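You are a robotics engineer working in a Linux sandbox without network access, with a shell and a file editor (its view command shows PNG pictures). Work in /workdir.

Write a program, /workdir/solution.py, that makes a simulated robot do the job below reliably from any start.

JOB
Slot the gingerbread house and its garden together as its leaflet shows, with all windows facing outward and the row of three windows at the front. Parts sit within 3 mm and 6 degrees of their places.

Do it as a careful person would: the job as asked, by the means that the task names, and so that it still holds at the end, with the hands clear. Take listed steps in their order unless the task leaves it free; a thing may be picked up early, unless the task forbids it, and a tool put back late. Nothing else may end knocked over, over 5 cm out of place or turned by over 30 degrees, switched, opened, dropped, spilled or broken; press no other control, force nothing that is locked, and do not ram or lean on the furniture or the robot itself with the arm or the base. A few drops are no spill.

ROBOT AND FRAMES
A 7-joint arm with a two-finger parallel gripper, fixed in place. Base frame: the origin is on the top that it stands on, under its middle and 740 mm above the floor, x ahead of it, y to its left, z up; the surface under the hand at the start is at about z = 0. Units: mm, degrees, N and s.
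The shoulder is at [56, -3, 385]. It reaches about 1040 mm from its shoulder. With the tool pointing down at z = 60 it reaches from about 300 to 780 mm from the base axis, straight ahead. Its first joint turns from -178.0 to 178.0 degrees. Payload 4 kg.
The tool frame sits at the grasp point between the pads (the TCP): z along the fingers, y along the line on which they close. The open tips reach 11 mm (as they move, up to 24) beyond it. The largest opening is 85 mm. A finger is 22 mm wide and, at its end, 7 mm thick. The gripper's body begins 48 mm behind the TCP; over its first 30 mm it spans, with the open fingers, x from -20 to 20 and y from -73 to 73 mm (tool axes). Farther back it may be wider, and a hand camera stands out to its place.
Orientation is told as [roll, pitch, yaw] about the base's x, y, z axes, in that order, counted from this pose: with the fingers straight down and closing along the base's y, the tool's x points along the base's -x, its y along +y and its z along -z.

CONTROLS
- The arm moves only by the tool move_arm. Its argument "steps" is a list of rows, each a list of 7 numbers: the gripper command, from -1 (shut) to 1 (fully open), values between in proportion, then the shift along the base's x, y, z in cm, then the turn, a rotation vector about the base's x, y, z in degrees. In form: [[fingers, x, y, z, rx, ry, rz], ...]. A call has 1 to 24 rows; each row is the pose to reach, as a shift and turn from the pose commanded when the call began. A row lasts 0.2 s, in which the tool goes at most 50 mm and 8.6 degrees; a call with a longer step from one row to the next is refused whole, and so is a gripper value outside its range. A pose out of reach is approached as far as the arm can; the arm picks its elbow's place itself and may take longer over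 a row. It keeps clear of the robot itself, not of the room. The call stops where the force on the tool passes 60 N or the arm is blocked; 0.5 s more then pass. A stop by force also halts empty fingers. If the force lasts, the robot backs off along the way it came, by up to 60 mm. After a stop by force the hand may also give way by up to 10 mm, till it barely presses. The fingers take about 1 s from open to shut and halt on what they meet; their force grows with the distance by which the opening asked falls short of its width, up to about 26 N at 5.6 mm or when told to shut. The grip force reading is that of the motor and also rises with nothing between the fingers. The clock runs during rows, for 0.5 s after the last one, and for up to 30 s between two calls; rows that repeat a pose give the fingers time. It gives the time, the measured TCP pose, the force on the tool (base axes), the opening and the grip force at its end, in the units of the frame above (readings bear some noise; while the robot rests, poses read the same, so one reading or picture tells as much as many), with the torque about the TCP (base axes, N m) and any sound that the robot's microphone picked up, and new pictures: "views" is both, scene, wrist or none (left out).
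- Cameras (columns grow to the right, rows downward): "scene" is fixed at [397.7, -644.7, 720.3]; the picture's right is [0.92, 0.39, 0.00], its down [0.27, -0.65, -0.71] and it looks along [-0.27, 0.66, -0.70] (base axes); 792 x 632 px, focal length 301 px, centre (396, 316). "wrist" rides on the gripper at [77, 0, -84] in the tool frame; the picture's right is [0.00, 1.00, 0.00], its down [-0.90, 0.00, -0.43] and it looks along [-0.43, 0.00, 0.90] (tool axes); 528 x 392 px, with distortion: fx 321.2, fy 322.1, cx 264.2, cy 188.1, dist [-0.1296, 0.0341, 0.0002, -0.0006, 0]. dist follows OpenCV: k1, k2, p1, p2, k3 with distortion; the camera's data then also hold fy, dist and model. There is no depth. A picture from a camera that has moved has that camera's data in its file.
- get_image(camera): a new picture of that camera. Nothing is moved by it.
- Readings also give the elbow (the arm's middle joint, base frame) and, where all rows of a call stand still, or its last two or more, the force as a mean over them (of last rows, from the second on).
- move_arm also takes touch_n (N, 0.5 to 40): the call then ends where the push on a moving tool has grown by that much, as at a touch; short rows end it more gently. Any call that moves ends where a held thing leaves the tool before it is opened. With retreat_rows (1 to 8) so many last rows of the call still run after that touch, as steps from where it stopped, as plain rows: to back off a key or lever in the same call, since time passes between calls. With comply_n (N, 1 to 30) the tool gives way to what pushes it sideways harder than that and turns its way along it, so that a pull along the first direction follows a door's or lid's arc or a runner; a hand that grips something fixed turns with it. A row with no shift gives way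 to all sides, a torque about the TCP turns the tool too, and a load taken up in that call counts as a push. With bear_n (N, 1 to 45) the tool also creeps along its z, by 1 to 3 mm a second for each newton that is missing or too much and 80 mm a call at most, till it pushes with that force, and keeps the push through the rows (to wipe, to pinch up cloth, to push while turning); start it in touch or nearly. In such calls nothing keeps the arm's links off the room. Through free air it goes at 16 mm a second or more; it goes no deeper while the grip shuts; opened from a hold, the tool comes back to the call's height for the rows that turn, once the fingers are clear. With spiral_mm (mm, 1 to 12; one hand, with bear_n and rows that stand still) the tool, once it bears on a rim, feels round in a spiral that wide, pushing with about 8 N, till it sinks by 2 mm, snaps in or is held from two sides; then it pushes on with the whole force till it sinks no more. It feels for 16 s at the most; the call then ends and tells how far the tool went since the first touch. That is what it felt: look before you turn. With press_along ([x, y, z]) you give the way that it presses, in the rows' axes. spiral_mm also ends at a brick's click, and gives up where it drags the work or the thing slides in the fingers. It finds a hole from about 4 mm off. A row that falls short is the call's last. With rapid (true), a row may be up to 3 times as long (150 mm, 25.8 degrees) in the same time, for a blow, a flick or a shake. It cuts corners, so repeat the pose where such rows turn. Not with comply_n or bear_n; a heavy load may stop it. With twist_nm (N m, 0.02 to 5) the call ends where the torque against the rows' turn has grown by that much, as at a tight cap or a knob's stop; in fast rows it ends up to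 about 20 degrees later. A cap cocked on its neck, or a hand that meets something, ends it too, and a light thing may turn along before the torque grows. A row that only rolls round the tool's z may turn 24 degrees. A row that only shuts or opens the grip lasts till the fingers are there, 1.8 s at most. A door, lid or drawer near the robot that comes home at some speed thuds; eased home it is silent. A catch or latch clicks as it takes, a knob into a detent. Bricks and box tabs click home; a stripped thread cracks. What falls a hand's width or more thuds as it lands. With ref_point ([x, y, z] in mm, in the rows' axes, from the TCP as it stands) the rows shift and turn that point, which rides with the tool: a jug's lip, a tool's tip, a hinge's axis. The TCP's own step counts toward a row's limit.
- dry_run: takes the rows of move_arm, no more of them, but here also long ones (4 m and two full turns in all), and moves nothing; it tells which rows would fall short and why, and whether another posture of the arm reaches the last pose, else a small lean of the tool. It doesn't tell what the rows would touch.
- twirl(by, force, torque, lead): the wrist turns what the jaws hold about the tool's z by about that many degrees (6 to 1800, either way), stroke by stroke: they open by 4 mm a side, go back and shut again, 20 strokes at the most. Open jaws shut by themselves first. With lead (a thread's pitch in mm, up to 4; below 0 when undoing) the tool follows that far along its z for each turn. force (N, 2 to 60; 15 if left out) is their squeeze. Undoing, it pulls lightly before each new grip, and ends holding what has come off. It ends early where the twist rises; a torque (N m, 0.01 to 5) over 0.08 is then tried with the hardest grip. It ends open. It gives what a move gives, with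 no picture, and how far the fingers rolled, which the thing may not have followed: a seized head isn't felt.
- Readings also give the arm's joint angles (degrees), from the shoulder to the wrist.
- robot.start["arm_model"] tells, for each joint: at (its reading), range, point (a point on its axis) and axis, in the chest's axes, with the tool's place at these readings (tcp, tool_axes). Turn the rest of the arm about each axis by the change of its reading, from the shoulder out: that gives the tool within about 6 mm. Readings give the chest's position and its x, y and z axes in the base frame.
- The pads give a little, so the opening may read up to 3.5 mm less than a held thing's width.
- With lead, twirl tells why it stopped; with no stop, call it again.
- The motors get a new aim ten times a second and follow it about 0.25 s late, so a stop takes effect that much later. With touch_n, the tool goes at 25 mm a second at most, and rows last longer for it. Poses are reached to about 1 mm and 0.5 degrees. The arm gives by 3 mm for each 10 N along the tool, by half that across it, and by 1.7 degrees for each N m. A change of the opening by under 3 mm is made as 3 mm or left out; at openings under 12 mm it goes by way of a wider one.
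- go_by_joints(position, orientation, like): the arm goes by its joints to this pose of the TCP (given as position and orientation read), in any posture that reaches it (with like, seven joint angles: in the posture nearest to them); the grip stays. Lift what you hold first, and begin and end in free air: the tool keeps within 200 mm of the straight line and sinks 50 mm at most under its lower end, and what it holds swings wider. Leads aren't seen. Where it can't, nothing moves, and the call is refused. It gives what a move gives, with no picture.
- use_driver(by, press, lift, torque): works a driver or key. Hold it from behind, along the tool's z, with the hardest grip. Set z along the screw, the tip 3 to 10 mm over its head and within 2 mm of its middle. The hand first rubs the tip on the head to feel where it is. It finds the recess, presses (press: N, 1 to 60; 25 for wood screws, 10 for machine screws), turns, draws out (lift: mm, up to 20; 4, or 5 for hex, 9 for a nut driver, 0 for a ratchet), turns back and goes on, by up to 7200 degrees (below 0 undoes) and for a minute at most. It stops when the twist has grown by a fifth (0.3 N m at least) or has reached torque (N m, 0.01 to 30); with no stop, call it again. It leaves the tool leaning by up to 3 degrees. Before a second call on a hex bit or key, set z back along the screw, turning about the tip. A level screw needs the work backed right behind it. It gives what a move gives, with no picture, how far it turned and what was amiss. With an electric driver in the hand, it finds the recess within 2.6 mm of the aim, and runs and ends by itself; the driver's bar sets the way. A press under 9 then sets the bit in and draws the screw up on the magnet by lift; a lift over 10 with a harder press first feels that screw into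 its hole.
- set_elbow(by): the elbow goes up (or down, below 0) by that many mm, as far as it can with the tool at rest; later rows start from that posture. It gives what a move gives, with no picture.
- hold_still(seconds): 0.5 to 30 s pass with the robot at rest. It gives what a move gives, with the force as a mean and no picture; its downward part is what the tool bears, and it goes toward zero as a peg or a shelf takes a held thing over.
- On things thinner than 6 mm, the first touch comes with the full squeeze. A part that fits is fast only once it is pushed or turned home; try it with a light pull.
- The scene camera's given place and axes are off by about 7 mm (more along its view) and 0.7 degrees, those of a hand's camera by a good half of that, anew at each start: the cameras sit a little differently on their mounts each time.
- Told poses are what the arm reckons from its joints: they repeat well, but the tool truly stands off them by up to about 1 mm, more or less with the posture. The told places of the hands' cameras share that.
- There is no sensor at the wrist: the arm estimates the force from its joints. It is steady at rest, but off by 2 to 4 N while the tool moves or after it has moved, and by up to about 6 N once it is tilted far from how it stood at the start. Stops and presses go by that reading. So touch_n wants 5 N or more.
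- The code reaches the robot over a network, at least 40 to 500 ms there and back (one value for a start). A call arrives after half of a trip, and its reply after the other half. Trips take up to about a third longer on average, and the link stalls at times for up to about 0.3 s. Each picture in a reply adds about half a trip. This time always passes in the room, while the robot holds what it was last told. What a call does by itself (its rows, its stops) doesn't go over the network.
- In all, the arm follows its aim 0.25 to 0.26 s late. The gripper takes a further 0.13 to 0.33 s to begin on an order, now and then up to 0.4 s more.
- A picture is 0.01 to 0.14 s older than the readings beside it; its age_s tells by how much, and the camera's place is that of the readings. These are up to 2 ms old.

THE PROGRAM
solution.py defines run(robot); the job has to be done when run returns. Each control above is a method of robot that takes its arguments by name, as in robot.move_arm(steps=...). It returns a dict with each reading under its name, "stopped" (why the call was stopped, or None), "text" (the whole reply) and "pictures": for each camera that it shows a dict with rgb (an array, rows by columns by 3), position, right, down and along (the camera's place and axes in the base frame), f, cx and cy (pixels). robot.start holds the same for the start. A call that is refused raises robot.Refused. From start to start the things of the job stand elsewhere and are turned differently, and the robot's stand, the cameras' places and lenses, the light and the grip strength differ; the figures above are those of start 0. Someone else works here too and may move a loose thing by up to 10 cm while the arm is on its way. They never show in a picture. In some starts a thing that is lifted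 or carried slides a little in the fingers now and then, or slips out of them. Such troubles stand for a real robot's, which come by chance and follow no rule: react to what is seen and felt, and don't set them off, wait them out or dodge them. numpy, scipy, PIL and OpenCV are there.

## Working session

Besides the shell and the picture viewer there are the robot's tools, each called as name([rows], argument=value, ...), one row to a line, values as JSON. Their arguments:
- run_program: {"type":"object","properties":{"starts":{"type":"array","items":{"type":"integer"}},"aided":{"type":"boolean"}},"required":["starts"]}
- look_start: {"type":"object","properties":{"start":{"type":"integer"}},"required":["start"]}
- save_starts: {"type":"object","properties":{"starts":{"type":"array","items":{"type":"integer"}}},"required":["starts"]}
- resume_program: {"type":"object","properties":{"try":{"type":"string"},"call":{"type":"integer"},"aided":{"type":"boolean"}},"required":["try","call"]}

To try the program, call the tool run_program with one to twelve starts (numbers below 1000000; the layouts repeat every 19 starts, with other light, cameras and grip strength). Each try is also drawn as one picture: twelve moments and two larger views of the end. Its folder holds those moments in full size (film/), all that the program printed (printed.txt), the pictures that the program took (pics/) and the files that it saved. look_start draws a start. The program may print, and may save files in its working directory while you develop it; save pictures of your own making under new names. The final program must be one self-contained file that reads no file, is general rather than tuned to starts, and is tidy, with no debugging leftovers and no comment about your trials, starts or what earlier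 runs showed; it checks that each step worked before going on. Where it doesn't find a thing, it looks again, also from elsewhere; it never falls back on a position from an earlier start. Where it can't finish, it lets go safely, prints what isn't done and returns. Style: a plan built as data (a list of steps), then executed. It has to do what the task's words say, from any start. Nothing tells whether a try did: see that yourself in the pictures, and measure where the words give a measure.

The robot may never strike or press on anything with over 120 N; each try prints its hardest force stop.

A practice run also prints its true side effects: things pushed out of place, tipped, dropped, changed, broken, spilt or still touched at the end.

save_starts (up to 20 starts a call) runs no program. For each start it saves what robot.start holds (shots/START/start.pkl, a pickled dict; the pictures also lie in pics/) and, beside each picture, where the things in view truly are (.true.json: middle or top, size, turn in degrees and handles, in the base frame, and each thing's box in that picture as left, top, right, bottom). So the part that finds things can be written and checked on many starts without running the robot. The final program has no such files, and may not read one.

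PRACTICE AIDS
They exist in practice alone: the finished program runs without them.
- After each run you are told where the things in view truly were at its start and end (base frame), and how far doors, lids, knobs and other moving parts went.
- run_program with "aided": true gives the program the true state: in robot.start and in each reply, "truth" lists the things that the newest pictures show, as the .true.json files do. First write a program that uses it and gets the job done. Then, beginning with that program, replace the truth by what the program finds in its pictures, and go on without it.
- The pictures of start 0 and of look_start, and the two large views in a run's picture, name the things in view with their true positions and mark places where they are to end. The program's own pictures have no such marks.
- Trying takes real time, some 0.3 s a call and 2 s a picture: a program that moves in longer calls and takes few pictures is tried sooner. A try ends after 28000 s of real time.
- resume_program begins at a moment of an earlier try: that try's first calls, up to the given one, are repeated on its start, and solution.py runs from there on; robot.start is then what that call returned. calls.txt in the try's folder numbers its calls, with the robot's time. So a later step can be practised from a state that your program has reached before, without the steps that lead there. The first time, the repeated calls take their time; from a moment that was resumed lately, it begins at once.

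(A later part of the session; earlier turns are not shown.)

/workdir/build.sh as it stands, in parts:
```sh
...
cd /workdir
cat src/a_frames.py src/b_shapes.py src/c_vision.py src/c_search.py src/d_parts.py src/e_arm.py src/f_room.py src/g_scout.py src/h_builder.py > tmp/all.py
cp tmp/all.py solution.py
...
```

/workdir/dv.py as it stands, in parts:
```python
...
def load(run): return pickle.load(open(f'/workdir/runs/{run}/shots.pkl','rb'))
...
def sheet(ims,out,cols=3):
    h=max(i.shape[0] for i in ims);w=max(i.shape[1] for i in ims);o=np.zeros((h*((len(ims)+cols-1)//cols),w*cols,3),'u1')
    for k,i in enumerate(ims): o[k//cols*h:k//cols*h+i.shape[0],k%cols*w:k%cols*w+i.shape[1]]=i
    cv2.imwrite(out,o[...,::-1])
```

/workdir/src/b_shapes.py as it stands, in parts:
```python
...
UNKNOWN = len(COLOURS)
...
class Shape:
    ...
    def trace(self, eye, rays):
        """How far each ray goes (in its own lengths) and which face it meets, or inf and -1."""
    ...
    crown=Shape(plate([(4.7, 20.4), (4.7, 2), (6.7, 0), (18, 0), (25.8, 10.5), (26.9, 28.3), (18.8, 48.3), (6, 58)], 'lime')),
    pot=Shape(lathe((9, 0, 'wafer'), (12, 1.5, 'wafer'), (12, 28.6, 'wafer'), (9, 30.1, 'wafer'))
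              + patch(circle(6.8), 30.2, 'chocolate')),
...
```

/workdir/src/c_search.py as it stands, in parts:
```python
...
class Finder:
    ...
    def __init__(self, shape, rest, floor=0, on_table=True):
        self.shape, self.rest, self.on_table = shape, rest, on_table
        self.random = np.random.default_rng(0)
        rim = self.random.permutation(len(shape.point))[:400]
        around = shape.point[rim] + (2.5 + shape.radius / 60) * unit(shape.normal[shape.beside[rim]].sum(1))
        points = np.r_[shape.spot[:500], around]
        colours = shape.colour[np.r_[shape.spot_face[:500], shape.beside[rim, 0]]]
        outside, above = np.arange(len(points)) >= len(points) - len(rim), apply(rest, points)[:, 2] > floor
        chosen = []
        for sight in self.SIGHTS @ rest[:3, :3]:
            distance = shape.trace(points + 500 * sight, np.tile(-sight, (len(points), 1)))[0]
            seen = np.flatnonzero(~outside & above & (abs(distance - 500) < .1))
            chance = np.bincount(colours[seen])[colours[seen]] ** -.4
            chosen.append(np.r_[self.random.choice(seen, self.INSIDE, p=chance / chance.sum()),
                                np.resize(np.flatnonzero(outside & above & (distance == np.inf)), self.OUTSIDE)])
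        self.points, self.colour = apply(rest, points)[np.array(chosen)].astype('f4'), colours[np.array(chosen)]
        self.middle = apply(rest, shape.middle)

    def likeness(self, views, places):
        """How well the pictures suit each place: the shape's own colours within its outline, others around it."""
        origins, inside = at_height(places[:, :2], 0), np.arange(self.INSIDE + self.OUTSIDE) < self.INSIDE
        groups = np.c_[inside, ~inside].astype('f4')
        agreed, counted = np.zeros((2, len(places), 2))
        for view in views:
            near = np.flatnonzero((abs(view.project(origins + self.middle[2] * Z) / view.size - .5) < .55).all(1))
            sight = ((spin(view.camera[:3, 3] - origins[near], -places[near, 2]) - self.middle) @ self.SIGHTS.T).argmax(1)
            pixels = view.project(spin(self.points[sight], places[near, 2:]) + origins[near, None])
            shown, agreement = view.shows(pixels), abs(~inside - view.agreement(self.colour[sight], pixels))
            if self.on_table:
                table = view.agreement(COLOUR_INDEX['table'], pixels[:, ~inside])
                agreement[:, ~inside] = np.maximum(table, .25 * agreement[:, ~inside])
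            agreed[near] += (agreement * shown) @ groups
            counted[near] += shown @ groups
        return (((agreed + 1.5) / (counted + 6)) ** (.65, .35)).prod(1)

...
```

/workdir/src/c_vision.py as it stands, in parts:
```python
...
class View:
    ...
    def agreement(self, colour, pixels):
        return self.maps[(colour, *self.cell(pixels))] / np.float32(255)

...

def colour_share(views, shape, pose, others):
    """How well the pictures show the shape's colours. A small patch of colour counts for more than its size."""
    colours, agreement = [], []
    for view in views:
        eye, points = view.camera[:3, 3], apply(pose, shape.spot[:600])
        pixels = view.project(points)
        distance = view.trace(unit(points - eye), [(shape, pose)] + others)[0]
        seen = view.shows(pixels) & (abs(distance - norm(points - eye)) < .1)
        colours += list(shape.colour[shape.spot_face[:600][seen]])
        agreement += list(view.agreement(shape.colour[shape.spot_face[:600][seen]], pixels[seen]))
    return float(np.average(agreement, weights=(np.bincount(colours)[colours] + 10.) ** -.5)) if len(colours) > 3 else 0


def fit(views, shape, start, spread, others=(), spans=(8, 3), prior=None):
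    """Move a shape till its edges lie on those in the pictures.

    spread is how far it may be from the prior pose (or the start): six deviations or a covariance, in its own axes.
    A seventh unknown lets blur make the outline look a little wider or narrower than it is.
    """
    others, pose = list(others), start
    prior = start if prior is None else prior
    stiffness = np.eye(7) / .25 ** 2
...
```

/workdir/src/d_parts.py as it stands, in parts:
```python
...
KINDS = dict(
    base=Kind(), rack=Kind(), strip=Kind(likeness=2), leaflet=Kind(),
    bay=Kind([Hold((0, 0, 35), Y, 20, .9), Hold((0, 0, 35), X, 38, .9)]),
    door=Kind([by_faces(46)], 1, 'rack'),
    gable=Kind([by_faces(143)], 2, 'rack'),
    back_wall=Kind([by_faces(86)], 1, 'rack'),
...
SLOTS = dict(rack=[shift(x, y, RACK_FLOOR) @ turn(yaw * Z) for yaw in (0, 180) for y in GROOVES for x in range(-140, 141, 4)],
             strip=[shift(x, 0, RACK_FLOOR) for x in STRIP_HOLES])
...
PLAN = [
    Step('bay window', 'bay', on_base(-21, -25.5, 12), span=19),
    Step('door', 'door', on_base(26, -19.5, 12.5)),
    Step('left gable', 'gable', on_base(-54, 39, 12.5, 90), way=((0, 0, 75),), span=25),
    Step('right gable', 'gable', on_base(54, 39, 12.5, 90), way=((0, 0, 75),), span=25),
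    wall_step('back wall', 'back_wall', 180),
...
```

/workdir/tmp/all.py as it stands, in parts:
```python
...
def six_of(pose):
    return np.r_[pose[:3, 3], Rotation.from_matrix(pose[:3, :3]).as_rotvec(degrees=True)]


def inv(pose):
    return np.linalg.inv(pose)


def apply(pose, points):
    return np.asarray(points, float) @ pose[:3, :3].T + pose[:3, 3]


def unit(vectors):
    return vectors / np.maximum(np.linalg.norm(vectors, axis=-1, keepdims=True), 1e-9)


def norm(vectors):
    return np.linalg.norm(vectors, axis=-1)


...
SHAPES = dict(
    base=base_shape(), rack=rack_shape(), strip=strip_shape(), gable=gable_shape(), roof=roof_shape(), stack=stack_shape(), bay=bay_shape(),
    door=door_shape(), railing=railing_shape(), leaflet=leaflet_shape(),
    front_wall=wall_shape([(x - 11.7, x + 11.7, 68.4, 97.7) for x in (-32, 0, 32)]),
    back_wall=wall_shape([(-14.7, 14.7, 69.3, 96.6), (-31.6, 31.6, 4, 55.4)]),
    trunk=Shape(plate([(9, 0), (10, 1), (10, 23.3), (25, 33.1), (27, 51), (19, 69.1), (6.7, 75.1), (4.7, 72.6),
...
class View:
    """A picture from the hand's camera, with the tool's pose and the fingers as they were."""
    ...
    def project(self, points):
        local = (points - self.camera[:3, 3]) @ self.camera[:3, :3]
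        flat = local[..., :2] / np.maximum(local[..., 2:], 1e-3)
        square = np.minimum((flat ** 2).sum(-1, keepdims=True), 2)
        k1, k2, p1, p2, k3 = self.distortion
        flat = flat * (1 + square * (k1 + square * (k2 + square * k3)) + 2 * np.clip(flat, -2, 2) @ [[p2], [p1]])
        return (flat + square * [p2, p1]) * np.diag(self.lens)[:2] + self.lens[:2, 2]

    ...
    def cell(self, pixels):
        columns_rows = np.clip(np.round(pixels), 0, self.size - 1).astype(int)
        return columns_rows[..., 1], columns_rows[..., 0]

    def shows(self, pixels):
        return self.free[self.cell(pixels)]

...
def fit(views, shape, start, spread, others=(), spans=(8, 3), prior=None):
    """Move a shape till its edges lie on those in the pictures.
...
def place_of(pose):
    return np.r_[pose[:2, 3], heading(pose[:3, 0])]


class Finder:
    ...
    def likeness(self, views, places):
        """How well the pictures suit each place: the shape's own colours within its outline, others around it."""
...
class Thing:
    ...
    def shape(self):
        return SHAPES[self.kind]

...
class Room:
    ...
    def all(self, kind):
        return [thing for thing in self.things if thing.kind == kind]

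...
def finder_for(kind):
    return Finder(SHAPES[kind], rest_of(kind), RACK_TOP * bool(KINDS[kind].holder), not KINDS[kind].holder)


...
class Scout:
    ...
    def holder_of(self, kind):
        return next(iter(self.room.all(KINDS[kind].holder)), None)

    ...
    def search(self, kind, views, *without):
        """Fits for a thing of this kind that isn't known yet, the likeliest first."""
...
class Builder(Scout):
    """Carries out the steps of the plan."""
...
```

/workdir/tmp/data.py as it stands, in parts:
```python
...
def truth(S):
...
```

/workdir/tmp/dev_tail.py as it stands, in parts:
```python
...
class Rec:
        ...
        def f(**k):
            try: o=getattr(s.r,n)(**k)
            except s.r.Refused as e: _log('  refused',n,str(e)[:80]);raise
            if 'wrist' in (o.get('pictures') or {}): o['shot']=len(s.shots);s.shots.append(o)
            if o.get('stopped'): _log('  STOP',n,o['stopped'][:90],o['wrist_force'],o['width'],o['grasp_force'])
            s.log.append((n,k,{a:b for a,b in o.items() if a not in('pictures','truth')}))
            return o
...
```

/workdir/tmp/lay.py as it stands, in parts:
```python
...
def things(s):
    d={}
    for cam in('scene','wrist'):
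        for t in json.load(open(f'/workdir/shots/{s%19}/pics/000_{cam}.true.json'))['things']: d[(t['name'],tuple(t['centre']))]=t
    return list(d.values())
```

run_program(starts=[0,1,2,3,5,8], aided=true)

```text
start 0: the program ran to its end; ended at 463 s after 253 calls; force stops 0; side effects: none; picture: runs/016_start0/film.png
truly, at the start (base frame, mm): gingerbread base middle [384.0, -123.0, 12.0], turned 44.0 degrees; gingerbread gable middle [13.0, -300.0, 95.0], turned 27.0 degrees; gingerbread gable middle [151.0, -228.0, 95.0], turned 27.0 degrees; gingerbread front wall middle [55.0, -386.0, 60.0], turned 27.0 degrees; gingerbread back wall middle [197.0, -312.0, 60.0], turned 27.0 degrees; gingerbread roof middle [552.0, -7.0, 14.0], turned -54.0 degrees; chimney stack middle [751.0, 129.0, 15.0], turned 139.0 degrees; wafer chimney pot middle [609.0, 102.0, 15.0], turned -84.0 degrees; biscuit railing middle [113.0, -541.0, 24.0], turned 27.0 degrees; gingerbread roof middle [489.0, 133.0, 14.0], turned 45.0 degrees; chimney stack middle [754.0, 59.0, 15.0], turned -146.0 degrees; wafer chimney pot middle [699.0, -38.0, 15.0], turned -79.0 degrees; biscuit railing middle [202.0, -495.0, 24.0], turned 27.0 degrees; iced biscuit door middle [291.0, -449.0, 39.0], turned 27.0 degrees; gingerbread bay window middle [822.0, 19.0, 28.0], turned -15.0 degrees; tree trunk biscuit middle [118.0, -454.0, 43.0], turned 27.0 degrees
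truly, at the end (base frame, mm): gingerbread base middle [384.0, -123.0, 12.0], turned 44.0 degrees; gingerbread gable middle [13.0, -300.0, 95.0], turned 27.0 degrees; gingerbread gable middle [151.0, -228.0, 95.0], turned 27.0 degrees; gingerbread front wall middle [55.0, -386.0, 60.0], turned 27.0 degrees; gingerbread back wall middle [197.0, -312.0, 60.0], turned 27.0 degrees; gingerbread roof middle [552.0, -7.0, 14.0], turned -54.0 degrees; chimney stack middle [751.0, 129.0, 15.0], turned 139.0 degrees; wafer chimney pot middle [609.0, 102.0, 15.0], turned -84.0 degrees; biscuit railing middle [113.0, -541.0, 24.0], turned 27.0 degrees; gingerbread roof middle [489.0, 133.0, 14.0], turned 45.0 degrees; chimney stack middle [754.0, 59.0, 15.0], turned -146.0 degrees; wafer chimney pot middle [699.0, -38.0, 15.0], turned -79.0 degrees; biscuit railing middle [202.0, -495.0, 24.0], turned 27.0 degrees; iced biscuit door middle [291.0, -449.0, 39.0], turned 27.0 degrees; gingerbread bay window middle [822.0, 19.0, 28.0], turned -15.0 degrees; tree trunk biscuit middle [118.0, -454.0, 43.0], turned 27.0 degrees
Not done: bay window, door, left gable, right gable, back wall, front wall, back roof, front roof, left stack, right stack, left pot, right pot, trunk, crown, left railing, right railing, pillar box, lamp post (a pot is nowhere to be seen)
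placed 0 calls 245 pics 68 sim 462.7 real 417 cpu 25

start 1: the program ran to its end; ended at 162 s after 86 calls; force stops 0; side effects: none; picture: runs/016_start1/film.png
truly, at the start (base frame, mm): gingerbread base middle [454.0, -160.0, 12.0], turned 49.0 degrees; gingerbread gable middle [39.0, -328.0, 95.0], turned 47.0 degrees; gingerbread gable middle [146.0, -215.0, 95.0], turned 47.0 degrees; gingerbread front wall middle [106.0, -395.0, 60.0], turned 47.0 degrees; gingerbread back wall middle [216.0, -279.0, 60.0], turned 47.0 degrees; gingerbread roof middle [573.0, 61.0, 14.0], turned 45.0 degrees; chimney stack middle [641.0, -13.0, 15.0], turned 53.0 degrees; wafer chimney pot middle [691.0, 23.0, 15.0], turned -28.0 degrees; biscuit railing middle [212.0, -523.0, 24.0], turned 47.0 degrees; gingerbread roof middle [507.0, 157.0, 14.0], turned 50.0 degrees; chimney stack middle [709.0, -71.0, 15.0], turned -143.0 degrees; wafer chimney pot middle [722.0, 66.0, 15.0], turned 48.0 degrees; biscuit railing middle [281.0, -450.0, 24.0], turned 47.0 degrees; iced biscuit door middle [350.0, -377.0, 39.0], turned 47.0 degrees; gingerbread bay window middle [714.0, 140.0, 28.0], turned -160.0 degrees; tree trunk biscuit middle [189.0, -438.0, 43.0], turned 47.0 degrees
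truly, at the end (base frame, mm): gingerbread base middle [454.0, -160.0, 12.0], turned 49.0 degrees; gingerbread gable middle [39.0, -328.0, 95.0], turned 47.0 degrees; gingerbread gable middle [146.0, -215.0, 95.0], turned 47.0 degrees; gingerbread front wall middle [106.0, -395.0, 60.0], turned 47.0 degrees; gingerbread back wall middle [216.0, -279.0, 60.0], turned 47.0 degrees; gingerbread roof middle [573.0, 61.0, 14.0], turned 45.0 degrees; chimney stack middle [641.0, -13.0, 15.0], turned 53.0 degrees; wafer chimney pot middle [691.0, 23.0, 15.0], turned -28.0 degrees; biscuit railing middle [212.0, -523.0, 24.0], turned 47.0 degrees; gingerbread roof middle [507.0, 157.0, 14.0], turned 50.0 degrees; chimney stack middle [709.0, -71.0, 15.0], turned -143.0 degrees; wafer chimney pot middle [722.0, 66.0, 15.0], turned 48.0 degrees; biscuit railing middle [281.0, -450.0, 24.0], turned 47.0 degrees; iced biscuit door middle [350.0, -377.0, 39.0], turned 47.0 degrees; gingerbread bay window middle [714.0, 140.0, 28.0], turned -160.0 degrees; tree trunk biscuit middle [189.0, -438.0, 43.0], turned 47.0 degrees
Not done: bay window, door, left gable, right gable, back wall, front wall, back roof, front roof, left stack, right stack, left pot, right pot, trunk, crown, left railing, right railing, pillar box, lamp post (there is no place to look from)
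placed 0 calls 85 pics 24 sim 161.8 real 158 cpu 18

start 2: the program ran to its end; ended at 290 s after 163 calls; force stops 0; side effects: none; picture: runs/016_start2/film.png
truly, at the start (base frame, mm): gingerbread base middle [410.0, -156.0, 12.0], turned 40.0 degrees; gingerbread gable middle [6.0, -352.0, 95.0], turned 49.0 degrees; gingerbread gable middle [108.0, -234.0, 95.0], turned 49.0 degrees; gingerbread front wall middle [76.0, -416.0, 60.0], turned 49.0 degrees; gingerbread back wall middle [181.0, -295.0, 60.0], turned 49.0 degrees; gingerbread roof middle [570.0, 52.0, 14.0], turned 45.0 degrees; chimney stack middle [669.0, -91.0, 15.0], turned 5.0 degrees; wafer chimney pot middle [767.0, 81.0, 15.0], turned 8.0 degrees; biscuit railing middle [188.0, -539.0, 24.0], turned 49.0 degrees; gingerbread roof middle [522.0, 141.0, 14.0], turned -137.0 degrees; chimney stack middle [624.0, -42.0, 15.0], turned -103.0 degrees; wafer chimney pot middle [757.0, -17.0, 15.0], turned 78.0 degrees; biscuit railing middle [254.0, -463.0, 24.0], turned 49.0 degrees; iced biscuit door middle [319.0, -388.0, 39.0], turned 49.0 degrees; gingerbread bay window middle [674.0, 32.0, 28.0], turned 91.0 degrees; tree trunk biscuit middle [161.0, -456.0, 43.0], turned 49.0 degrees
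truly, at the end (base frame, mm): gingerbread base middle [410.0, -156.0, 12.0], turned 40.0 degrees; gingerbread gable middle [6.0, -352.0, 95.0], turned 49.0 degrees; gingerbread gable middle [108.0, -234.0, 95.0], turned 49.0 degrees; gingerbread front wall middle [76.0, -416.0, 60.0], turned 49.0 degrees; gingerbread back wall middle [181.0, -295.0, 60.0], turned 49.0 degrees; gingerbread roof middle [570.0, 52.0, 14.0], turned 45.0 degrees; chimney stack middle [669.0, -91.0, 15.0], turned 5.0 degrees; wafer chimney pot middle [767.0, 81.0, 15.0], turned 8.0 degrees; biscuit railing middle [188.0, -539.0, 24.0], turned 49.0 degrees; gingerbread roof middle [522.0, 141.0, 14.0], turned -137.0 degrees; chimney stack middle [624.0, -42.0, 15.0], turned -103.0 degrees; wafer chimney pot middle [757.0, -17.0, 15.0], turned 78.0 degrees; biscuit railing middle [254.0, -463.0, 24.0], turned 49.0 degrees; iced biscuit door middle [319.0, -388.0, 39.0], turned 49.0 degrees; gingerbread bay window middle [674.0, 32.0, 28.0], turned 91.0 degrees; tree trunk biscuit middle [161.0, -456.0, 43.0], turned 49.0 degrees
Not done: bay window, door, left gable, right gable, back wall, front wall, back roof, front roof, left stack, right stack, left pot, right pot, trunk, crown, left railing, right railing, pillar box, lamp post (a bay is nowhere to be seen)
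placed 0 calls 159 pics 46 sim 290.2 real 292 cpu 18

start 3: the program ran to its end; ended at 279 s after 156 calls; force stops 0; side effects: none; picture: runs/016_start3/film.png
truly, at the start (base frame, mm): gingerbread base middle [177.0, 387.0, 12.0], turned 134.0 degrees; gingerbread gable middle [397.0, -13.0, 95.0], turned 145.0 degrees; gingerbread gable middle [269.0, 77.0, 95.0], turned 145.0 degrees; gingerbread front wall middle [453.0, 63.0, 60.0], turned 145.0 degrees; gingerbread back wall middle [323.0, 156.0, 60.0], turned 145.0 degrees; gingerbread roof middle [-17.0, 635.0, 14.0], turned 48.0 degrees; chimney stack middle [50.0, 506.0, 15.0], turned 27.0 degrees; wafer chimney pot middle [48.0, 752.0, 15.0], turned 22.0 degrees; biscuit railing middle [565.0, 186.0, 24.0], turned 145.0 degrees; gingerbread roof middle [-88.0, 454.0, 14.0], turned 133.0 degrees; chimney stack middle [342.0, 462.0, 15.0], turned 10.0 degrees; wafer chimney pot middle [-22.0, 730.0, 15.0], turned 98.0 degrees; biscuit railing middle [483.0, 244.0, 24.0], turned 145.0 degrees; iced biscuit door middle [402.0, 302.0, 39.0], turned 145.0 degrees; gingerbread bay window middle [-67.0, 751.0, 28.0], turned 28.0 degrees; tree trunk biscuit middle [485.0, 151.0, 43.0], turned 145.0 degrees
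truly, at the end (base frame, mm): gingerbread base middle [177.0, 387.0, 12.0], turned 134.0 degrees; gingerbread gable middle [397.0, -13.0, 95.0], turned 145.0 degrees; gingerbread gable middle [269.0, 77.0, 95.0], turned 145.0 degrees; gingerbread front wall middle [453.0, 63.0, 60.0], turned 145.0 degrees; gingerbread back wall middle [323.0, 156.0, 60.0], turned 145.0 degrees; gingerbread roof middle [-17.0, 635.0, 14.0], turned 48.0 degrees; chimney stack middle [50.0, 506.0, 15.0], turned 27.0 degrees; wafer chimney pot middle [48.0, 752.0, 15.0], turned 22.0 degrees; biscuit railing middle [565.0, 186.0, 24.0], turned 145.0 degrees; gingerbread roof middle [-88.0, 454.0, 14.0], turned 133.0 degrees; chimney stack middle [342.0, 462.0, 15.0], turned 10.0 degrees; wafer chimney pot middle [-22.0, 730.0, 15.0], turned 98.0 degrees; biscuit railing middle [483.0, 244.0, 24.0], turned 145.0 degrees; iced biscuit door middle [402.0, 302.0, 39.0], turned 145.0 degrees; gingerbread bay window middle [-67.0, 751.0, 28.0], turned 28.0 degrees; tree trunk biscuit middle [485.0, 151.0, 43.0], turned 145.0 degrees
Not done: bay window, door, left gable, right gable, back wall, front wall, back roof, front roof, left stack, right stack, left pot, right pot, trunk, crown, left railing, right railing, pillar box, lamp post (a bay is nowhere to be seen)
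placed 0 calls 149 pics 43 sim 279.3 real 261 cpu 18

start 5: the program ran to its end; ended at 316 s after 148 calls; force stops 0; side effects: none; picture: runs/016_start5/film.png
truly, at the start (base frame, mm): gingerbread base middle [124.0, 420.0, 12.0], turned 135.0 degrees; gingerbread gable middle [311.0, 34.0, 95.0], turned 133.0 degrees; gingerbread gable middle [204.0, 147.0, 95.0], turned 133.0 degrees; gingerbread front wall middle [381.0, 97.0, 60.0], turned 133.0 degrees; gingerbread back wall middle [271.0, 214.0, 60.0], turned 133.0 degrees; gingerbread roof middle [-52.0, 570.0, 14.0], turned 135.0 degrees; chimney stack middle [-114.0, 732.0, 15.0], turned -149.0 degrees; wafer chimney pot middle [-201.0, 600.0, 15.0], turned 173.0 degrees; biscuit railing middle [515.0, 196.0, 24.0], turned 133.0 degrees; gingerbread roof middle [-148.0, 498.0, 14.0], turned 136.0 degrees; chimney stack middle [-4.0, 635.0, 15.0], turned 143.0 degrees; wafer chimney pot middle [-154.0, 615.0, 15.0], turned -169.0 degrees; biscuit railing middle [446.0, 269.0, 24.0], turned 133.0 degrees; iced biscuit door middle [377.0, 342.0, 39.0], turned 133.0 degrees; gingerbread bay window middle [0.0, 719.0, 28.0], turned -146.0 degrees; tree trunk biscuit middle [429.0, 177.0, 43.0], turned 133.0 degrees
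truly, at the end (base frame, mm): gingerbread base middle [124.0, 420.0, 12.0], turned 135.0 degrees; gingerbread gable middle [311.0, 34.0, 95.0], turned 133.0 degrees; gingerbread gable middle [204.0, 147.0, 95.0], turned 133.0 degrees; gingerbread front wall middle [381.0, 97.0, 60.0], turned 133.0 degrees; gingerbread back wall middle [271.0, 214.0, 60.0], turned 133.0 degrees; gingerbread roof middle [-52.0, 570.0, 14.0], turned 135.0 degrees; chimney stack middle [-114.0, 732.0, 15.0], turned -149.0 degrees; wafer chimney pot middle [-201.0, 600.0, 15.0], turned 173.0 degrees; biscuit railing middle [515.0, 196.0, 24.0], turned 133.0 degrees; gingerbread roof middle [-148.0, 498.0, 14.0], turned 136.0 degrees; chimney stack middle [-4.0, 635.0, 15.0], turned 143.0 degrees; wafer chimney pot middle [-154.0, 615.0, 15.0], turned -169.0 degrees; biscuit railing middle [446.0, 269.0, 24.0], turned 133.0 degrees; iced biscuit door middle [377.0, 342.0, 39.0], turned 133.0 degrees; gingerbread bay window middle [0.0, 719.0, 28.0], turned -146.0 degrees; tree trunk biscuit middle [429.0, 177.0, 43.0], turned 133.0 degrees
Not done: bay window, door, left gable, right gable, back wall, front wall, back roof, front roof, left stack, right stack, left pot, right pot, trunk, crown, left railing, right railing, pillar box, lamp post (a bay is nowhere to be seen)
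placed 0 calls 140 pics 42 sim 316.1 real 305 cpu 18

start 8: the program ran to its end; ended at 318 s after 155 calls; force stops 0; side effects: none; picture: runs/016_start8/film.png
truly, at the start (base frame, mm): gingerbread base middle [323.0, 290.0, 12.0], turned 82.0 degrees; gingerbread gable middle [283.0, -146.0, 95.0], turned 93.0 degrees; gingerbread gable middle [276.0, 10.0, 95.0], turned 93.0 degrees; gingerbread front wall middle [378.0, -143.0, 60.0], turned 93.0 degrees; gingerbread back wall middle [370.0, 17.0, 60.0], turned 93.0 degrees; gingerbread roof middle [428.0, 563.0, 14.0], turned -176.0 degrees; chimney stack middle [546.0, 250.0, 15.0], turned 33.0 degrees; wafer chimney pot middle [358.0, 463.0, 15.0], turned -4.0 degrees; biscuit railing middle [544.0, -156.0, 24.0], turned 93.0 degrees; gingerbread roof middle [236.0, 551.0, 14.0], turned 73.0 degrees; chimney stack middle [548.0, 471.0, 15.0], turned -171.0 degrees; wafer chimney pot middle [556.0, 591.0, 15.0], turned 154.0 degrees; biscuit railing middle [539.0, -56.0, 24.0], turned 93.0 degrees; iced biscuit door middle [534.0, 44.0, 39.0], turned 93.0 degrees; gingerbread bay window middle [399.0, 674.0, 28.0], turned -34.0 degrees; tree trunk biscuit middle [467.0, -114.0, 43.0], turned 93.0 degrees
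truly, at the end (base frame, mm): gingerbread base middle [323.0, 290.0, 12.0], turned 82.0 degrees; gingerbread gable middle [283.0, -146.0, 95.0], turned 93.0 degrees; gingerbread gable middle [276.0, 10.0, 95.0], turned 93.0 degrees; gingerbread front wall middle [378.0, -143.0, 60.0], turned 93.0 degrees; gingerbread back wall middle [370.0, 17.0, 60.0], turned 93.0 degrees; gingerbread roof middle [428.0, 563.0, 14.0], turned -176.0 degrees; chimney stack middle [546.0, 250.0, 15.0], turned 33.0 degrees; wafer chimney pot middle [358.0, 463.0, 15.0], turned -4.0 degrees; biscuit railing middle [544.0, -156.0, 24.0], turned 93.0 degrees; gingerbread roof middle [236.0, 551.0, 14.0], turned 73.0 degrees; chimney stack middle [548.0, 471.0, 15.0], turned -171.0 degrees; wafer chimney pot middle [556.0, 591.0, 15.0], turned 154.0 degrees; biscuit railing middle [539.0, -56.0, 24.0], turned 93.0 degrees; iced biscuit door middle [534.0, 44.0, 39.0], turned 93.0 degrees; gingerbread bay window middle [399.0, 674.0, 28.0], turned -34.0 degrees; tree trunk biscuit middle [467.0, -114.0, 43.0], turned 93.0 degrees
Not done: bay window, door, left gable, right gable, back wall, front wall, back roof, front roof, left stack, right stack, left pot, right pot, trunk, crown, left railing, right railing, pillar box, lamp post (a bay is nowhere to be seen)
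placed 0 calls 151 pics 44 sim 317.6 real 286 cpu 18
```

```bash
cd /workdir; for s in 1 2; do echo == $s; cut -c1-170 runs/016_start$s/dev.txt; done; grep -h "bay\|refused\|STOP" runs/016_start{3,5,8}/dev.txt | cut -c1-150| head -30
```

```text
== 1
[4|0|9] search base 0.72[458,-160,49] 0.48[459,-159,138] 0.46[459,-159,-41] 0.3s
[14|2|26]   refused go_by_joints it found no way there; nothing moved
[67|18|121] calib [ 3.74  0.97  8.24 -0.02 -0.07 -0.61] [ 453.2  -159.1    49.18] 12
[67|18|121] search leaflet 0.81[-267,-475,45] 0.30[368,207,67] 0.21[-399,-345,-68] 0.4s
[67|18|121] search leaflet 0.54[355,157,56] 0.38[-263,-482,42] 0.43[390,204,56] 0.4s
[67|18|121] search rack 0.45[187,-360,47] 0.39[202,-374,-133] 0.41[189,-361,-134] 3.5s
[67|18|121] search strip 0.65[629,214,-43] 0.20[638,222,123] 0.21[612,236,131] 0.6s
[67|18|121] search gable 0.80[147,-215,46] 0.73[147,-215,-133] 0.56[39,-328,46] 0.4s
[67|18|121] search gable 0.56[39,-328,46] 0.57[40,-328,-134] 0.27[130,-370,-133] 0.3s
[67|18|121] search back_wall 0.88[216,-278,47] 0.69[216,-278,-133] 0.56[106,-394,46] 0.4s
[67|18|121] search front_wall 0.83[107,-395,46] 0.55[106,-394,-133] 0.43[146,-353,-133] 0.4s
[67|18|121] search roof 0.74[572,62,45] 0.73[505,159,50] 0.51[-325,-811,-141] 1.1s
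[67|18|121] search roof 0.72[505,159,50] 0.51[-332,-812,-135] 0.38[-348,-822,44] 0.9s
[67|18|121] search lamp 0.52[592,248,-51] 0.02[629,214,-36] 0.02[666,179,-44] 0.1s
[67|18|121] search trunk 0.70[188,-438,-133] 0.69[188,-438,47] 0.15[175,-446,37] 0.3s
[67|18|121] search crown 0.87[264,-358,47] 0.86[264,-358,-134] 0.24[252,-371,-140] 0.3s
[67|18|121] search door 0.53[350,-377,-134] 0.49[351,-377,46] 0.05[360,-362,54] 0.4s
[70|19|137] search bay 0.57[714,140,-161] 0.33[714,140,19] 0.22[714,140,155] 0.7s
[70|19|137] search railing 0.68[281,-450,47] 0.67[212,-523,-133] 0.68[281,-450,-133] 0.3s
[70|19|137] search railing 0.68[213,-523,-133] 0.67[212,-523,47] 0.33[199,-537,-133] 0.3s
[70|19|137] search pillar_box 0.59[597,-36,23] 0.27[-26,-755,128] 0.25[-46,-732,16] 0.5s
[70|19|137] search stack 0.53[709,-70,-143] 0.53[709,-70,37] 0.50[641,-13,-127] 0.6s
[74|20|145] search stack 0.50[641,-13,-127] 0.49[641,-13,53] 0.32[641,-13,132] 0.6s
[77|21|149] search pot 0.42[-4,-849,-9] 0.40[7,-839,-24] 0.50[-132,-975,-54] 0.5s
== 2
[5|0|11] search base 0.68[415,-158,41] 0.46[416,-158,131] 0.49[416,-158,-139] 0.3s
[14|2|25]   refused go_by_joints it found no way there; nothing moved
[17|3|30]   refused go_by_joints it found no way there; nothing moved
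[68|18|124] calib [-1.89  4.31  1.28 -0.05 -0.09  0.54] [ 408.79 -155.59   40.36] 10
[68|18|124] search leaflet 0.82[-343,-551,45] 0.63[358,105,55] 0.25[-299,-328,107] 0.5s
[68|18|124] search leaflet 0.63[385,141,55] 0.58[-322,-527,45] 0.54[322,54,55] 0.5s
[68|18|124] search rack 0.44[154,-378,49] 0.37[155,-378,49] 0.28[156,-382,-130] 3.3s
[68|18|124] search strip 0.17[657,218,-27] 0.32[653,210,133] 0.60[252,-473,-131] 0.7s
[72|19|137] search gable 0.75[108,-235,49] 0.71[108,-235,-131] 0.57[6,-353,49] 0.4s
[72|19|137] search gable 0.56[6,-353,49] 0.54[6,-352,-131] 0.25[34,-328,50] 0.4s
[72|19|137] search back_wall 0.93[180,-295,49] 0.69[180,-295,-131] 0.53[75,-416,-131] 0.4s
[72|19|137] search front_wall 0.84[76,-416,49] 0.55[75,-416,-131] 0.54[99,-393,49] 0.4s
[72|19|137] search roof 0.75[570,52,45] 0.71[524,139,-137] 0.33[521,143,37] 1.1s
[72|19|137] search roof 0.71[524,139,-137] 0.32[520,143,37] 0.40[-387,-863,49] 0.9s
[72|19|137] search lamp 0.51[613,240,125] 0.04[688,175,130] 0.03[650,208,131] 0.1s
[72|19|137] search trunk 0.70[159,-456,-131] 0.75[161,-456,49] 0.12[175,-441,40] 0.4s
[72|19|137] search crown 0.92[232,-373,49] 0.92[232,-374,-131] 0.40[226,-377,-129] 0.3s
[72|19|137] search door 0.60[318,-387,49] 0.50[317,-387,-131] 0.07[327,-377,-132] 0.3s
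[72|19|137] search bay 0.50[674,31,90] 0.36[674,31,-90] 0.23[673,31,98] 0.7s
[95|26|176]   refused go_by_joints it found no way there; nothing moved
[96|26|178]   refused go_by_joints it found no way there; nothing moved
[146|41|272] search bay 0.38[675,30,90] 0.27[674,31,-90] 0.22[678,31,102] 1.4s
[36|9|57]   refused go_by_joints it found no way there; nothing moved
[75|20|146] search bay 0.34[-66,750,28] 0.34[-66,750,-153] 0.00[-665,121,-71] 0.7s
[83|22|158]   refused go_by_joints it found no way there; nothing moved
[109|30|199]   refused go_by_joints it found no way there; nothing moved
[112|31|202]   refused go_by_joints it found no way there; nothing moved
[125|35|221]   refused go_by_joints it found no way there; nothing moved
[126|35|225]   refused go_by_joints it found no way there; nothing moved
[137|38|256]   refused go_by_joints it found no way there; nothing moved
[142|40|268] search bay 0.25[-67,750,-152] 0.17[-67,750,27] 0.05[-63,747,69] 1.4s
[31|8|62]   refused go_by_joints it found no way there; nothing moved
[34|9|68]   refused go_by_joints it found no way there; nothing moved
[47|13|94]   refused go_by_joints it found no way there; nothing moved
[58|16|129]   refused go_by_joints it found no way there; nothing moved
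[64|18|144] search bay 0.46[-1,720,-146] 0.33[0,719,34] 0.18[-1,720,-160] 0.7s
[101|29|223]   refused go_by_joints it found no way there; nothing moved
[104|30|227]   refused go_by_joints it found no way there; nothing moved
[117|34|252]   refused go_by_joints it found no way there; nothing moved
[129|37|289]   refused go_by_joints it found no way there; nothing moved
[134|39|303] search bay 0.37[0,719,-147] 0.36[0,719,34] 0.07[-2,727,172] 1.3s
[35|9|66]   refused go_by_joints it found no way there; nothing moved
[66|18|138] search bay 0.53[399,674,-34] 0.40[400,676,-41] 0.38[399,675,146] 0.8s
[77|21|169]   refused go_by_joints it found no way there; nothing moved
[81|22|179]   refused go_by_joints it found no way there; nothing moved
[107|30|223]   refused go_by_joints it found no way there; nothing moved
[138|39|296] search bay 0.46[399,674,-34] 0.44[399,674,-36] 0.30[399,674,146] 1.5s
```

```bash
cd /workdir; cat >> dv.py <<'E'
class Run:
    def __init__(s,name):
        s.name=name;s.S=load(name);d=pickle.load(open(f'/workdir/runs/{name}/fits.pkl','rb'));s.__dict__.update(d);s._v={}
    def view(s,i):
        if i not in s._v: s._v[i]=View(s.S[i],s.mount)
        return s._v[i]
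    def sel(s,by=None,kind=None,shot=None,single=False):
        return [f for f in s.fits if (by is None or f['by']==by) and (kind is None or f['kind']==kind) and (shot is None or shot in f['shots']) and (not single or len(f['shots'])==1)]
    def others(s,f): return [(SHAPES[k],p) for k,p in f['others']]
    def refit(s,f,**k):
        a=dict(views=[s.view(i) for i in f['shots']],shape=SHAPES[f['kind']],start=f['start'],spread=f['spread'],others=s.others(f),spans=f['spans'],prior=f['prior']);a.update(k);return fit(**a)
    def draw(s,f,i=0,size=300,pose=None,crop=True,sc=4):
        im=draw(s.view(f['shots'][i]),[(SHAPES[f['kind']],f['pose'] if pose is None else pose)],s.others(f),sc=sc,size=size,crop=crop).copy()
        cv2.putText(im,f"{s.name[-3:]}#{f['shots'][i]} e{f['e']:.2f} c{f['c']:.2f}",(2,14),0,.5,(255,255,0),1,cv2.LINE_AA);return im
E
cat > tmp/v1.py <<'E'
exec(open('/workdir/dv.py').read())
ims=[]
for s in (1,2,3,5,8):
    r=Run(f'016_start{s}')
    F=r.sel('settle','bay');f=max(F[:4],key=lambda f:f['q']);ims+=[r.draw(f,0,260),r.draw(f,1,260)]
    ims+=[r.draw(f,0,260) for f in r.sel('settle','bay',single=True)[:2]]
sheet(ims,'tmp/a.png',6)
E
python tmp/v1.py
```

```text
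(no output)
```

View /workdir/tmp/a.png

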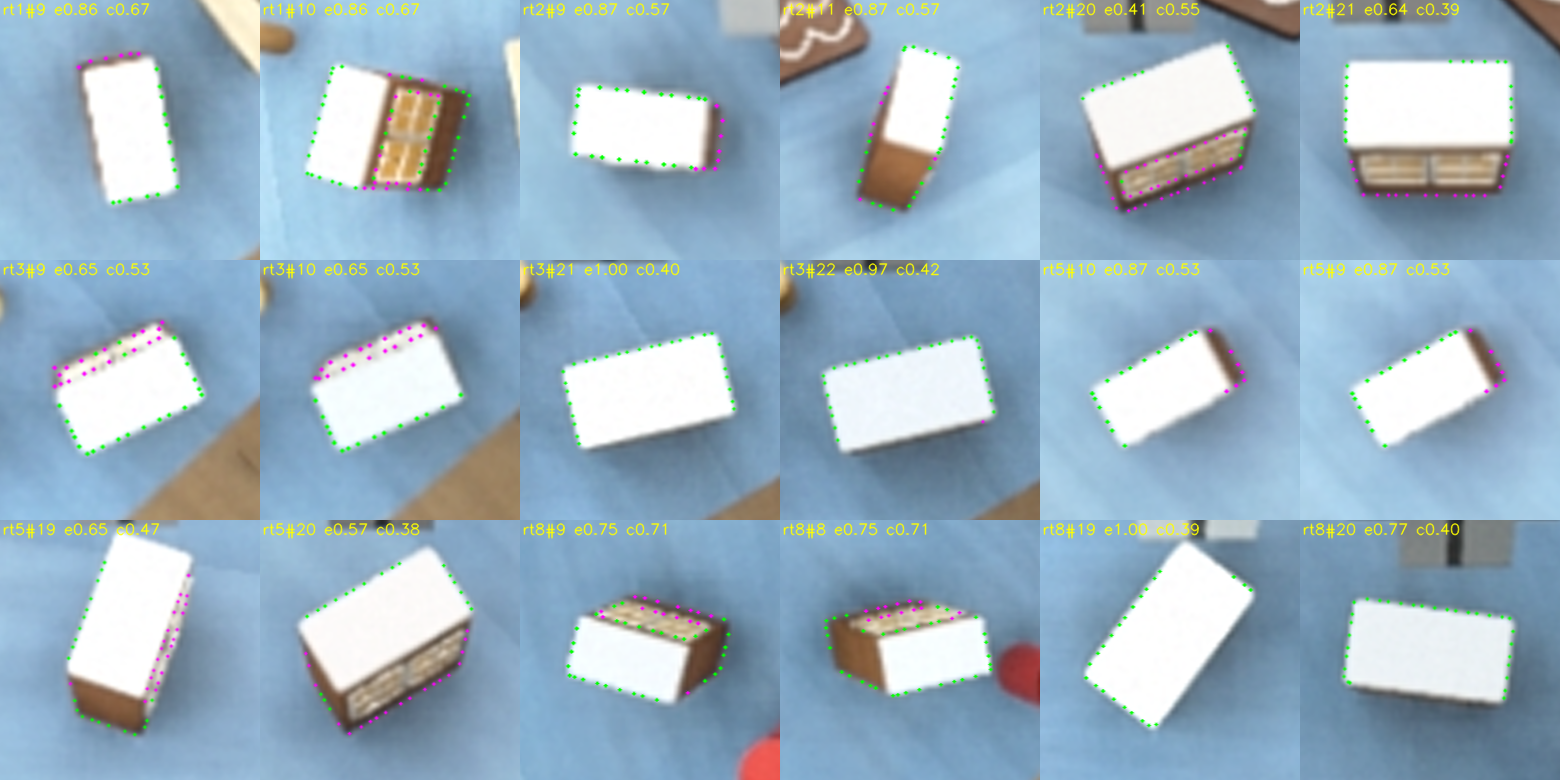

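```bash
cd /workdir; cat > tmp/v1.py <<'E'
exec(open('/workdir/tmp/data.py').read())
ims=[]
for s in (0,1,2):
    r=Run(f'016_start{s}');V=[r.view(i) for i in range(1,19)]
    T=[p for k,p in truth(r.S[:19]) if k=='pot']
    F=finder_for('pot')
    for p in T+[f['pose'] for f in r.sel('settle','pot')[:3] if min(norm((f['pose']-q)[:2,3]) for q in T)>20][:2]:
        vs=sorted(V,key=lambda v:-v.shows(v.project(apply(p,SHAPES['pot'].spot[:40]))).mean()/norm(v.camera[:3,3]-p[:3,3]))[:4]
        f=fit(vs,SHAPES['pot'],p,(5,5,1,.3,.3,8),spans=(6,3))
        print(s,p[:2,3],round(f.edges,2),round(f.colours,2),F.likeness(V,place_of(f.pose)[None]),[round(F.likeness([v],place_of(f.pose)[None])[0],2) for v in V if v.shows(v.project(p[:3,3]))])
        ims+=[draw(v,[(SHAPES['pot'],f.pose)],size=170,sc=5) for v in vs]
sheet(ims,'tmp/a.png',8)
E
python tmp/v1.py
```

```text
0 [609. 102.] 0.89 0.45 [0.51] [np.float64(0.42), np.float64(0.54), np.float64(0.42), np.float64(0.46), np.float64(0.48), np.float64(0.45), np.float64(0.49)]
0 [699. -38.] 0.82 0.43 [0.52] [np.float64(0.49), np.float64(0.4), np.float64(0.5), np.float64(0.44), np.float64(0.49), np.float64(0.51), np.float64(0.56), np.float64(0.43), np.float64(0.46)]
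0 [  23.23 -822.16] 0.36 0.76 [0.6] [np.float64(0.5), np.float64(0.59)]
0 [  -4.75 -850.42] 0.5 0.74 [0.54] [np.float64(0.54)]
1 [691.  23.] 0.81 0.34 [0.47] [np.float64(0.51), np.float64(0.43), np.float64(0.51), np.float64(0.32), np.float64(0.52), np.float64(0.37), np.float64(0.41), np.float64(0.34)]
1 [722.  66.] 0.75 0.34 [0.5] [np.float64(0.45), np.float64(0.54), np.float64(0.33), np.float64(0.46), np.float64(0.5), np.float64(0.48)]
1 [-131.64 -974.99] 0.65 0.84 [0.45] [np.float64(0.45)]
1 [   6.63 -839.07] 0.49 0.9 [0.56] [np.float64(0.42), np.float64(0.59), np.float64(0.45)]
2 [767.  81.] 0.76 0.35 [0.47] [np.float64(0.52), np.float64(0.42), np.float64(0.44), np.float64(0.28), np.float64(0.42), np.float64(0.56)]
2 [757. -17.] 0.85 0.38 [0.45] [np.float64(0.49), np.float64(0.45), np.float64(0.38), np.float64(0.44), np.float64(0.39), np.float64(0.38)]
```

View /workdir/tmp/a.png

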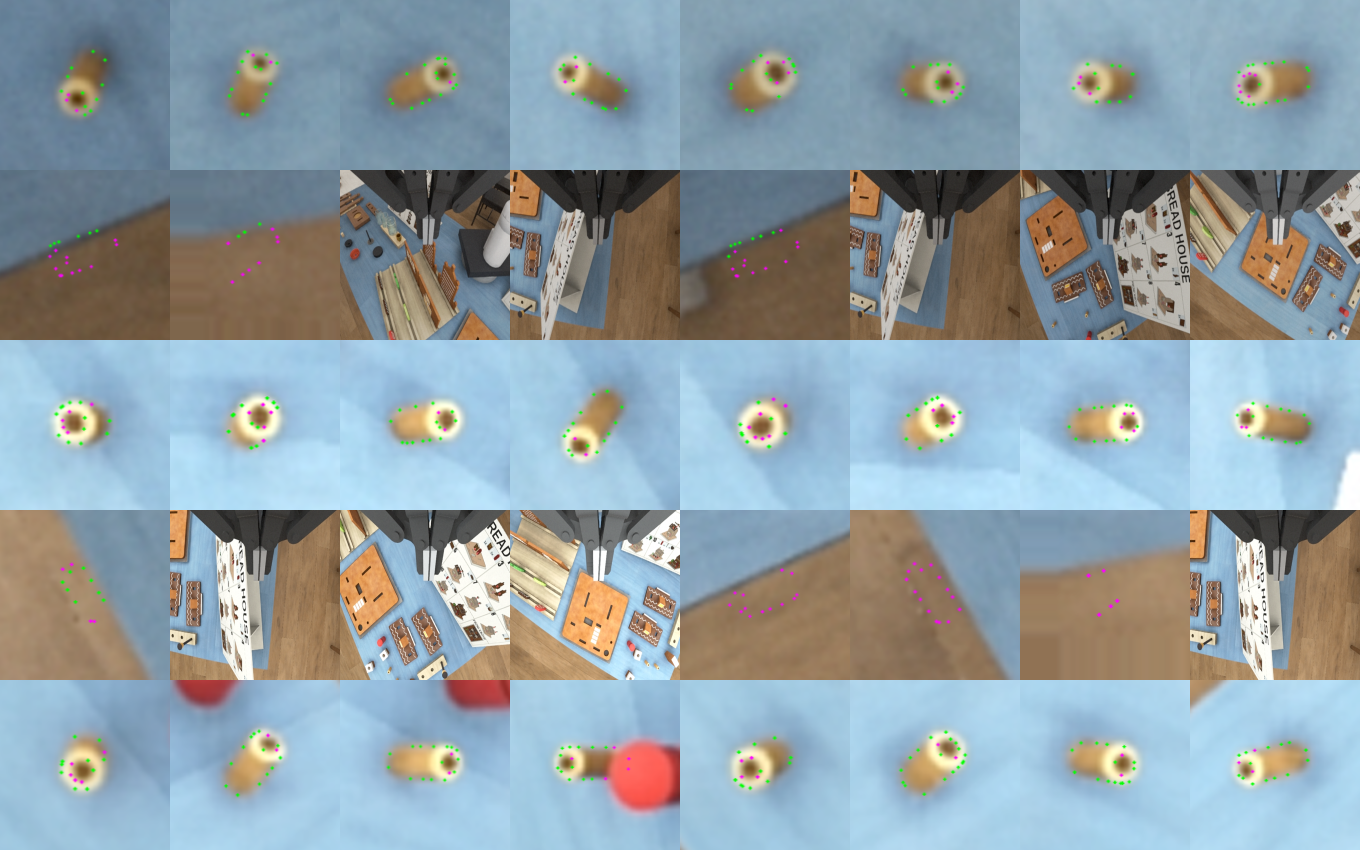

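```bash
cd /workdir; python - <<'E'
def sub(f,a,b):
    s=open(f).read();assert s.count(a)>=1,(f,a);open(f,'w').write(s.replace(a,b))
f='src/b_shapes.py'
sub(f,"    black=(","    cream=((34, 62), (.08, .55), (.55, 1)),\n    black=(")
sub(f,"(12, 28.6, 'wafer'), (9, 30.1, 'wafer'))","(12, 28.6, 'cream'), (9, 30.1, 'cream'))")
f='src/c_vision.py'
s=open(f).read()
a=s.index('def colour_share');b=s.index('def fit(')
s=s[:a]+'''def colour_share(views, shape, pose, others):
    """How well the pictures show the shape's colours. A small patch of colour counts for more than its size."""
    points, colour = apply(pose, shape.spot[:600]), shape.colour[shape.spot_face[:600]]
    area, agreed = np.zeros((2, UNKNOWN))
    for view in views:
        sight, pixels = points - view.camera[:3, 3], view.project(points)
        distance, _, _, normal = view.trace(unit(sight), [(shape, pose)] + others)
        weight = view.shows(pixels) * (abs(distance - norm(sight)) < .1) * (normal * unit(sight)).sum(1) ** 2
        area += np.bincount(colour, weight, UNKNOWN)
        agreed += np.bincount(colour, weight * view.agreement(colour, pixels), UNKNOWN)
    boost = (area + .15 * area.sum() + 1) ** -.5
    return float(agreed @ boost / (area @ boost + 1e-6))


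'''+s[b:]
open(f,'w').write(s)
f='src/c_search.py'
sub(f,"(2.5 + shape.radius / 60)","((5 if on_table else 2.5) + shape.radius / 80)")
sub(f,"** (.65, .35)).prod(1)","** (.6, .9 if self.on_table else .35)).prod(1)")
E
cat > tmp/ev.py <<'E'
exec(open('/workdir/tmp/data.py').read())
class Fake:
    def __init__(s,st): s.start=st
for name in sys.argv[1:]:
    r=Run(name);st=pickle.load(open(f"shots/{int(name.split('start')[1])%19}/start.pkl",'rb'))
    n=[f for f in r.fits if f['by']=='calibrate'];V=[r.view(i) for i in sorted({f['shots'][0] for f in n})];T=truth(r.S[:len(V)+1])
    b=Builder(Fake(st));b.mount=r.mount;b.base=Thing('base',r.things[0][1]);b.room.things.append(b.base);b.room.floor=0;line=name[4:]+': '
    for kind in ['leaflet']*2+sorted(['rack','strip']+[s.kind for s in PLAN],key=lambda kind: -SHAPES[kind].radius - 1000 * (kind in SLOTS)):
        F=b.search(kind,V);f=F[0];e=[six_of(inv(p)@f.pose) for k,p in T if k==kind];e=min(e,key=lambda e:norm(e[:2]),default=None)
        L=finder_for(kind).likeness(V,np.array([place_of(x.pose) for x in F]))
        n=sum(s.kind==kind for s in PLAN)+(kind=='leaflet')*2-len(b.room.all(kind))
        bad='' if e is None or (norm(e[:2])<3 and (KINDS[kind].likeness>1 or abs(e[5])<8)) else f' BAD{e[[0,1,5]].round()}'
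        alt=[(x.quality,l) for x,l in zip(F,L) if norm((x.pose-f.pose)[:2,3])>SHAPES[kind].radius/3]
        line+=f'{kind[:5]} {f.quality*100:.0f}/{L[0]*100:.0f}'+(f'({alt[0][0]*100:.0f}/{alt[0][1]*100:.0f})' if alt and n<=1 else '')+bad+' '
        b.room.things.append(Thing(kind,f.pose,b.holder_of(kind)))
    print(line)
E
export OMP_NUM_THREADS=1; (python tmp/ev.py 016_start{0,1,2} > tmp/o1 & python tmp/ev.py 016_start{3,5,8} > tmp/o2; wait); cat tmp/o1 tmp/o2
```

```text
start0: leafl 59/55 leafl 57/54(22/60) rack 58/70 strip 83/54(3/41) gable 78/84 gable 72/78(24/63) back_ 86/83(70/78) front 83/77(56/69) roof 86/87 roof 86/84(29/54) lamp 78/70(4/46) trunk 79/85(22/62) crown 90/95(35/69) door 82/89(5/50) bay 70/47(9/45) raili 76/79 raili 75/77(47/66) pilla 85/65(21/52) stack 71/71 stack 65/74 pot 65/62 pot 67/59(64/60) 
start1: leafl 82/66 leafl 70/65(50/60) rack 47/66 strip 21/49(2/46) gable 81/85 gable 78/84(28/66) back_ 91/89(65/79) front 85/84(54/68) roof 76/81 roof 76/80(36/59) lamp 4/29(2/32) trunk 78/87(14/64) crown 75/92(24/61) door 77/80(5/48) bay 76/70(11/53) raili 78/79 raili 78/78(35/64) pilla 90/56(25/50) stack 67/69 stack 62/69 pot 61/62 pot 62/61(56/62) 
start2: leafl 62/55 leafl 41/58(25/61) rack 38/67 strip 30/46(42/53) gable 65/82 gable 66/78(24/66) back_ 85/91(62/78) front 85/83(58/67) roof 77/82 roof 73/81(21/50) lamp 71/67(2/37) trunk 77/84(14/54) crown 91/92 door 76/86(8/49) bay 79/80 raili 77/79 raili 74/79(34/63) pilla 84/61(28/43) stack 55/72 stack 51/70 pot 61/56 pot 53/56(48/58) 
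start3: leafl 69/60 leafl 100/56(76/71) rack 54/66 strip 12/49(3/60) gable 75/81 gable 71/73(20/66) back_ 89/90(61/81) front 85/83(55/67) roof 75/83 roof 74/81(17/50) lamp 2/46(2/29) trunk 82/85(13/57) crown 89/89(31/68) door 73/85(16/59) bay 53/60(0/40) raili 72/75 raili 73/71(28/64) pilla 88/60(24/48) stack 64/71 stack 56/63(50/66) pot 46/59 pot 53/62(48/55) 
start5: leafl 26/59 leafl 51/71(13/53) rack 50/69 strip 17/49(11/52) gable 78/83 gable 83/79(22/68) back_ 92/84(70/76) front 86/81(51/70) roof 81/83 roof 81/80(17/58) lamp 2/44(1/47) trunk 82/85(16/59) crown 88/92(25/62) door 74/87(11/55) bay 78/81(15/58) raili 77/77 raili 79/75(40/64) pilla 92/59(34/43) stack 67/79 stack 61/72 pot 60/61 pot 73/58(59/59) 
start8: leafl 60/68 leafl 55/61(16/48) rack 61/72 strip 36/67(43/58) gable 70/78 gable 74/75(15/66) back_ 84/81(71/75) front 86/71(61/68) roof 80/83 roof 74/82(45/53) lamp 78/82(1/35) trunk 83/84(21/54) crown 91/93 door 83/85(16/51) bay 64/75 raili 65/64 raili 58/64(31/66) pilla 82/47(39/35) stack 69/75 stack 48/69 pot 50/57 pot 44/54(37/32) 
```

```bash
cd /workdir; cat > tmp/v1.py <<'E'
exec(open('/workdir/tmp/data.py').read())
ims=[]
for s in (0,1,2,3,5,8):
    r=Run(f'016_start{s}');V=[r.view(i) for i in range(1,18)]
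    p=dict(r.things)['strip'];k='strip'
    vs=sorted(V,key=lambda v:-v.shows(v.project(apply(p,SHAPES[k].spot[:40]))).mean()/norm(v.camera[:3,3]-p[:3,3]))[:4]
    f=fit(vs,SHAPES[k],p,(5,5,1,.3,.3,8),spans=(6,3))
    px=vs[0].project(apply(f.pose,[(25,0,17),(-25,0,17)]));hsv=cv2.cvtColor(vs[0].rgb.astype('f4')/255,cv2.COLOR_RGB2HSV)[vs[0].cell(px)]
    print(s,round(f.edges,2),round(f.colours,2),finder_for(k).likeness(V,place_of(f.pose)[None]),hsv.ravel())
    ims+=[draw(v,[(SHAPES[k],f.pose)],size=250,sc=3) for v in vs[:2]]
sheet(ims,'tmp/a.png',6)
E
python tmp/v1.py
```

```text
0 0.89 0.93 [0.54] [38.08  0.28  0.73 36.25  0.24  0.8 ]
1 0.85 0.92 [0.48] [44.15  0.21  0.99 43.16  0.24  0.93]
2 0.87 0.9 [0.49] [42.11  0.25  0.88 43.64  0.23  0.93]
3 0.76 0.9 [0.27] [52.31  0.19  0.8  50.77  0.18  0.85]
5 0.9 0.93 [0.52] [40.    0.24  0.92 38.95  0.26  0.86]
8 0.91 0.87 [0.68] [48.84  0.21  0.79 48.    0.24  0.74]
```

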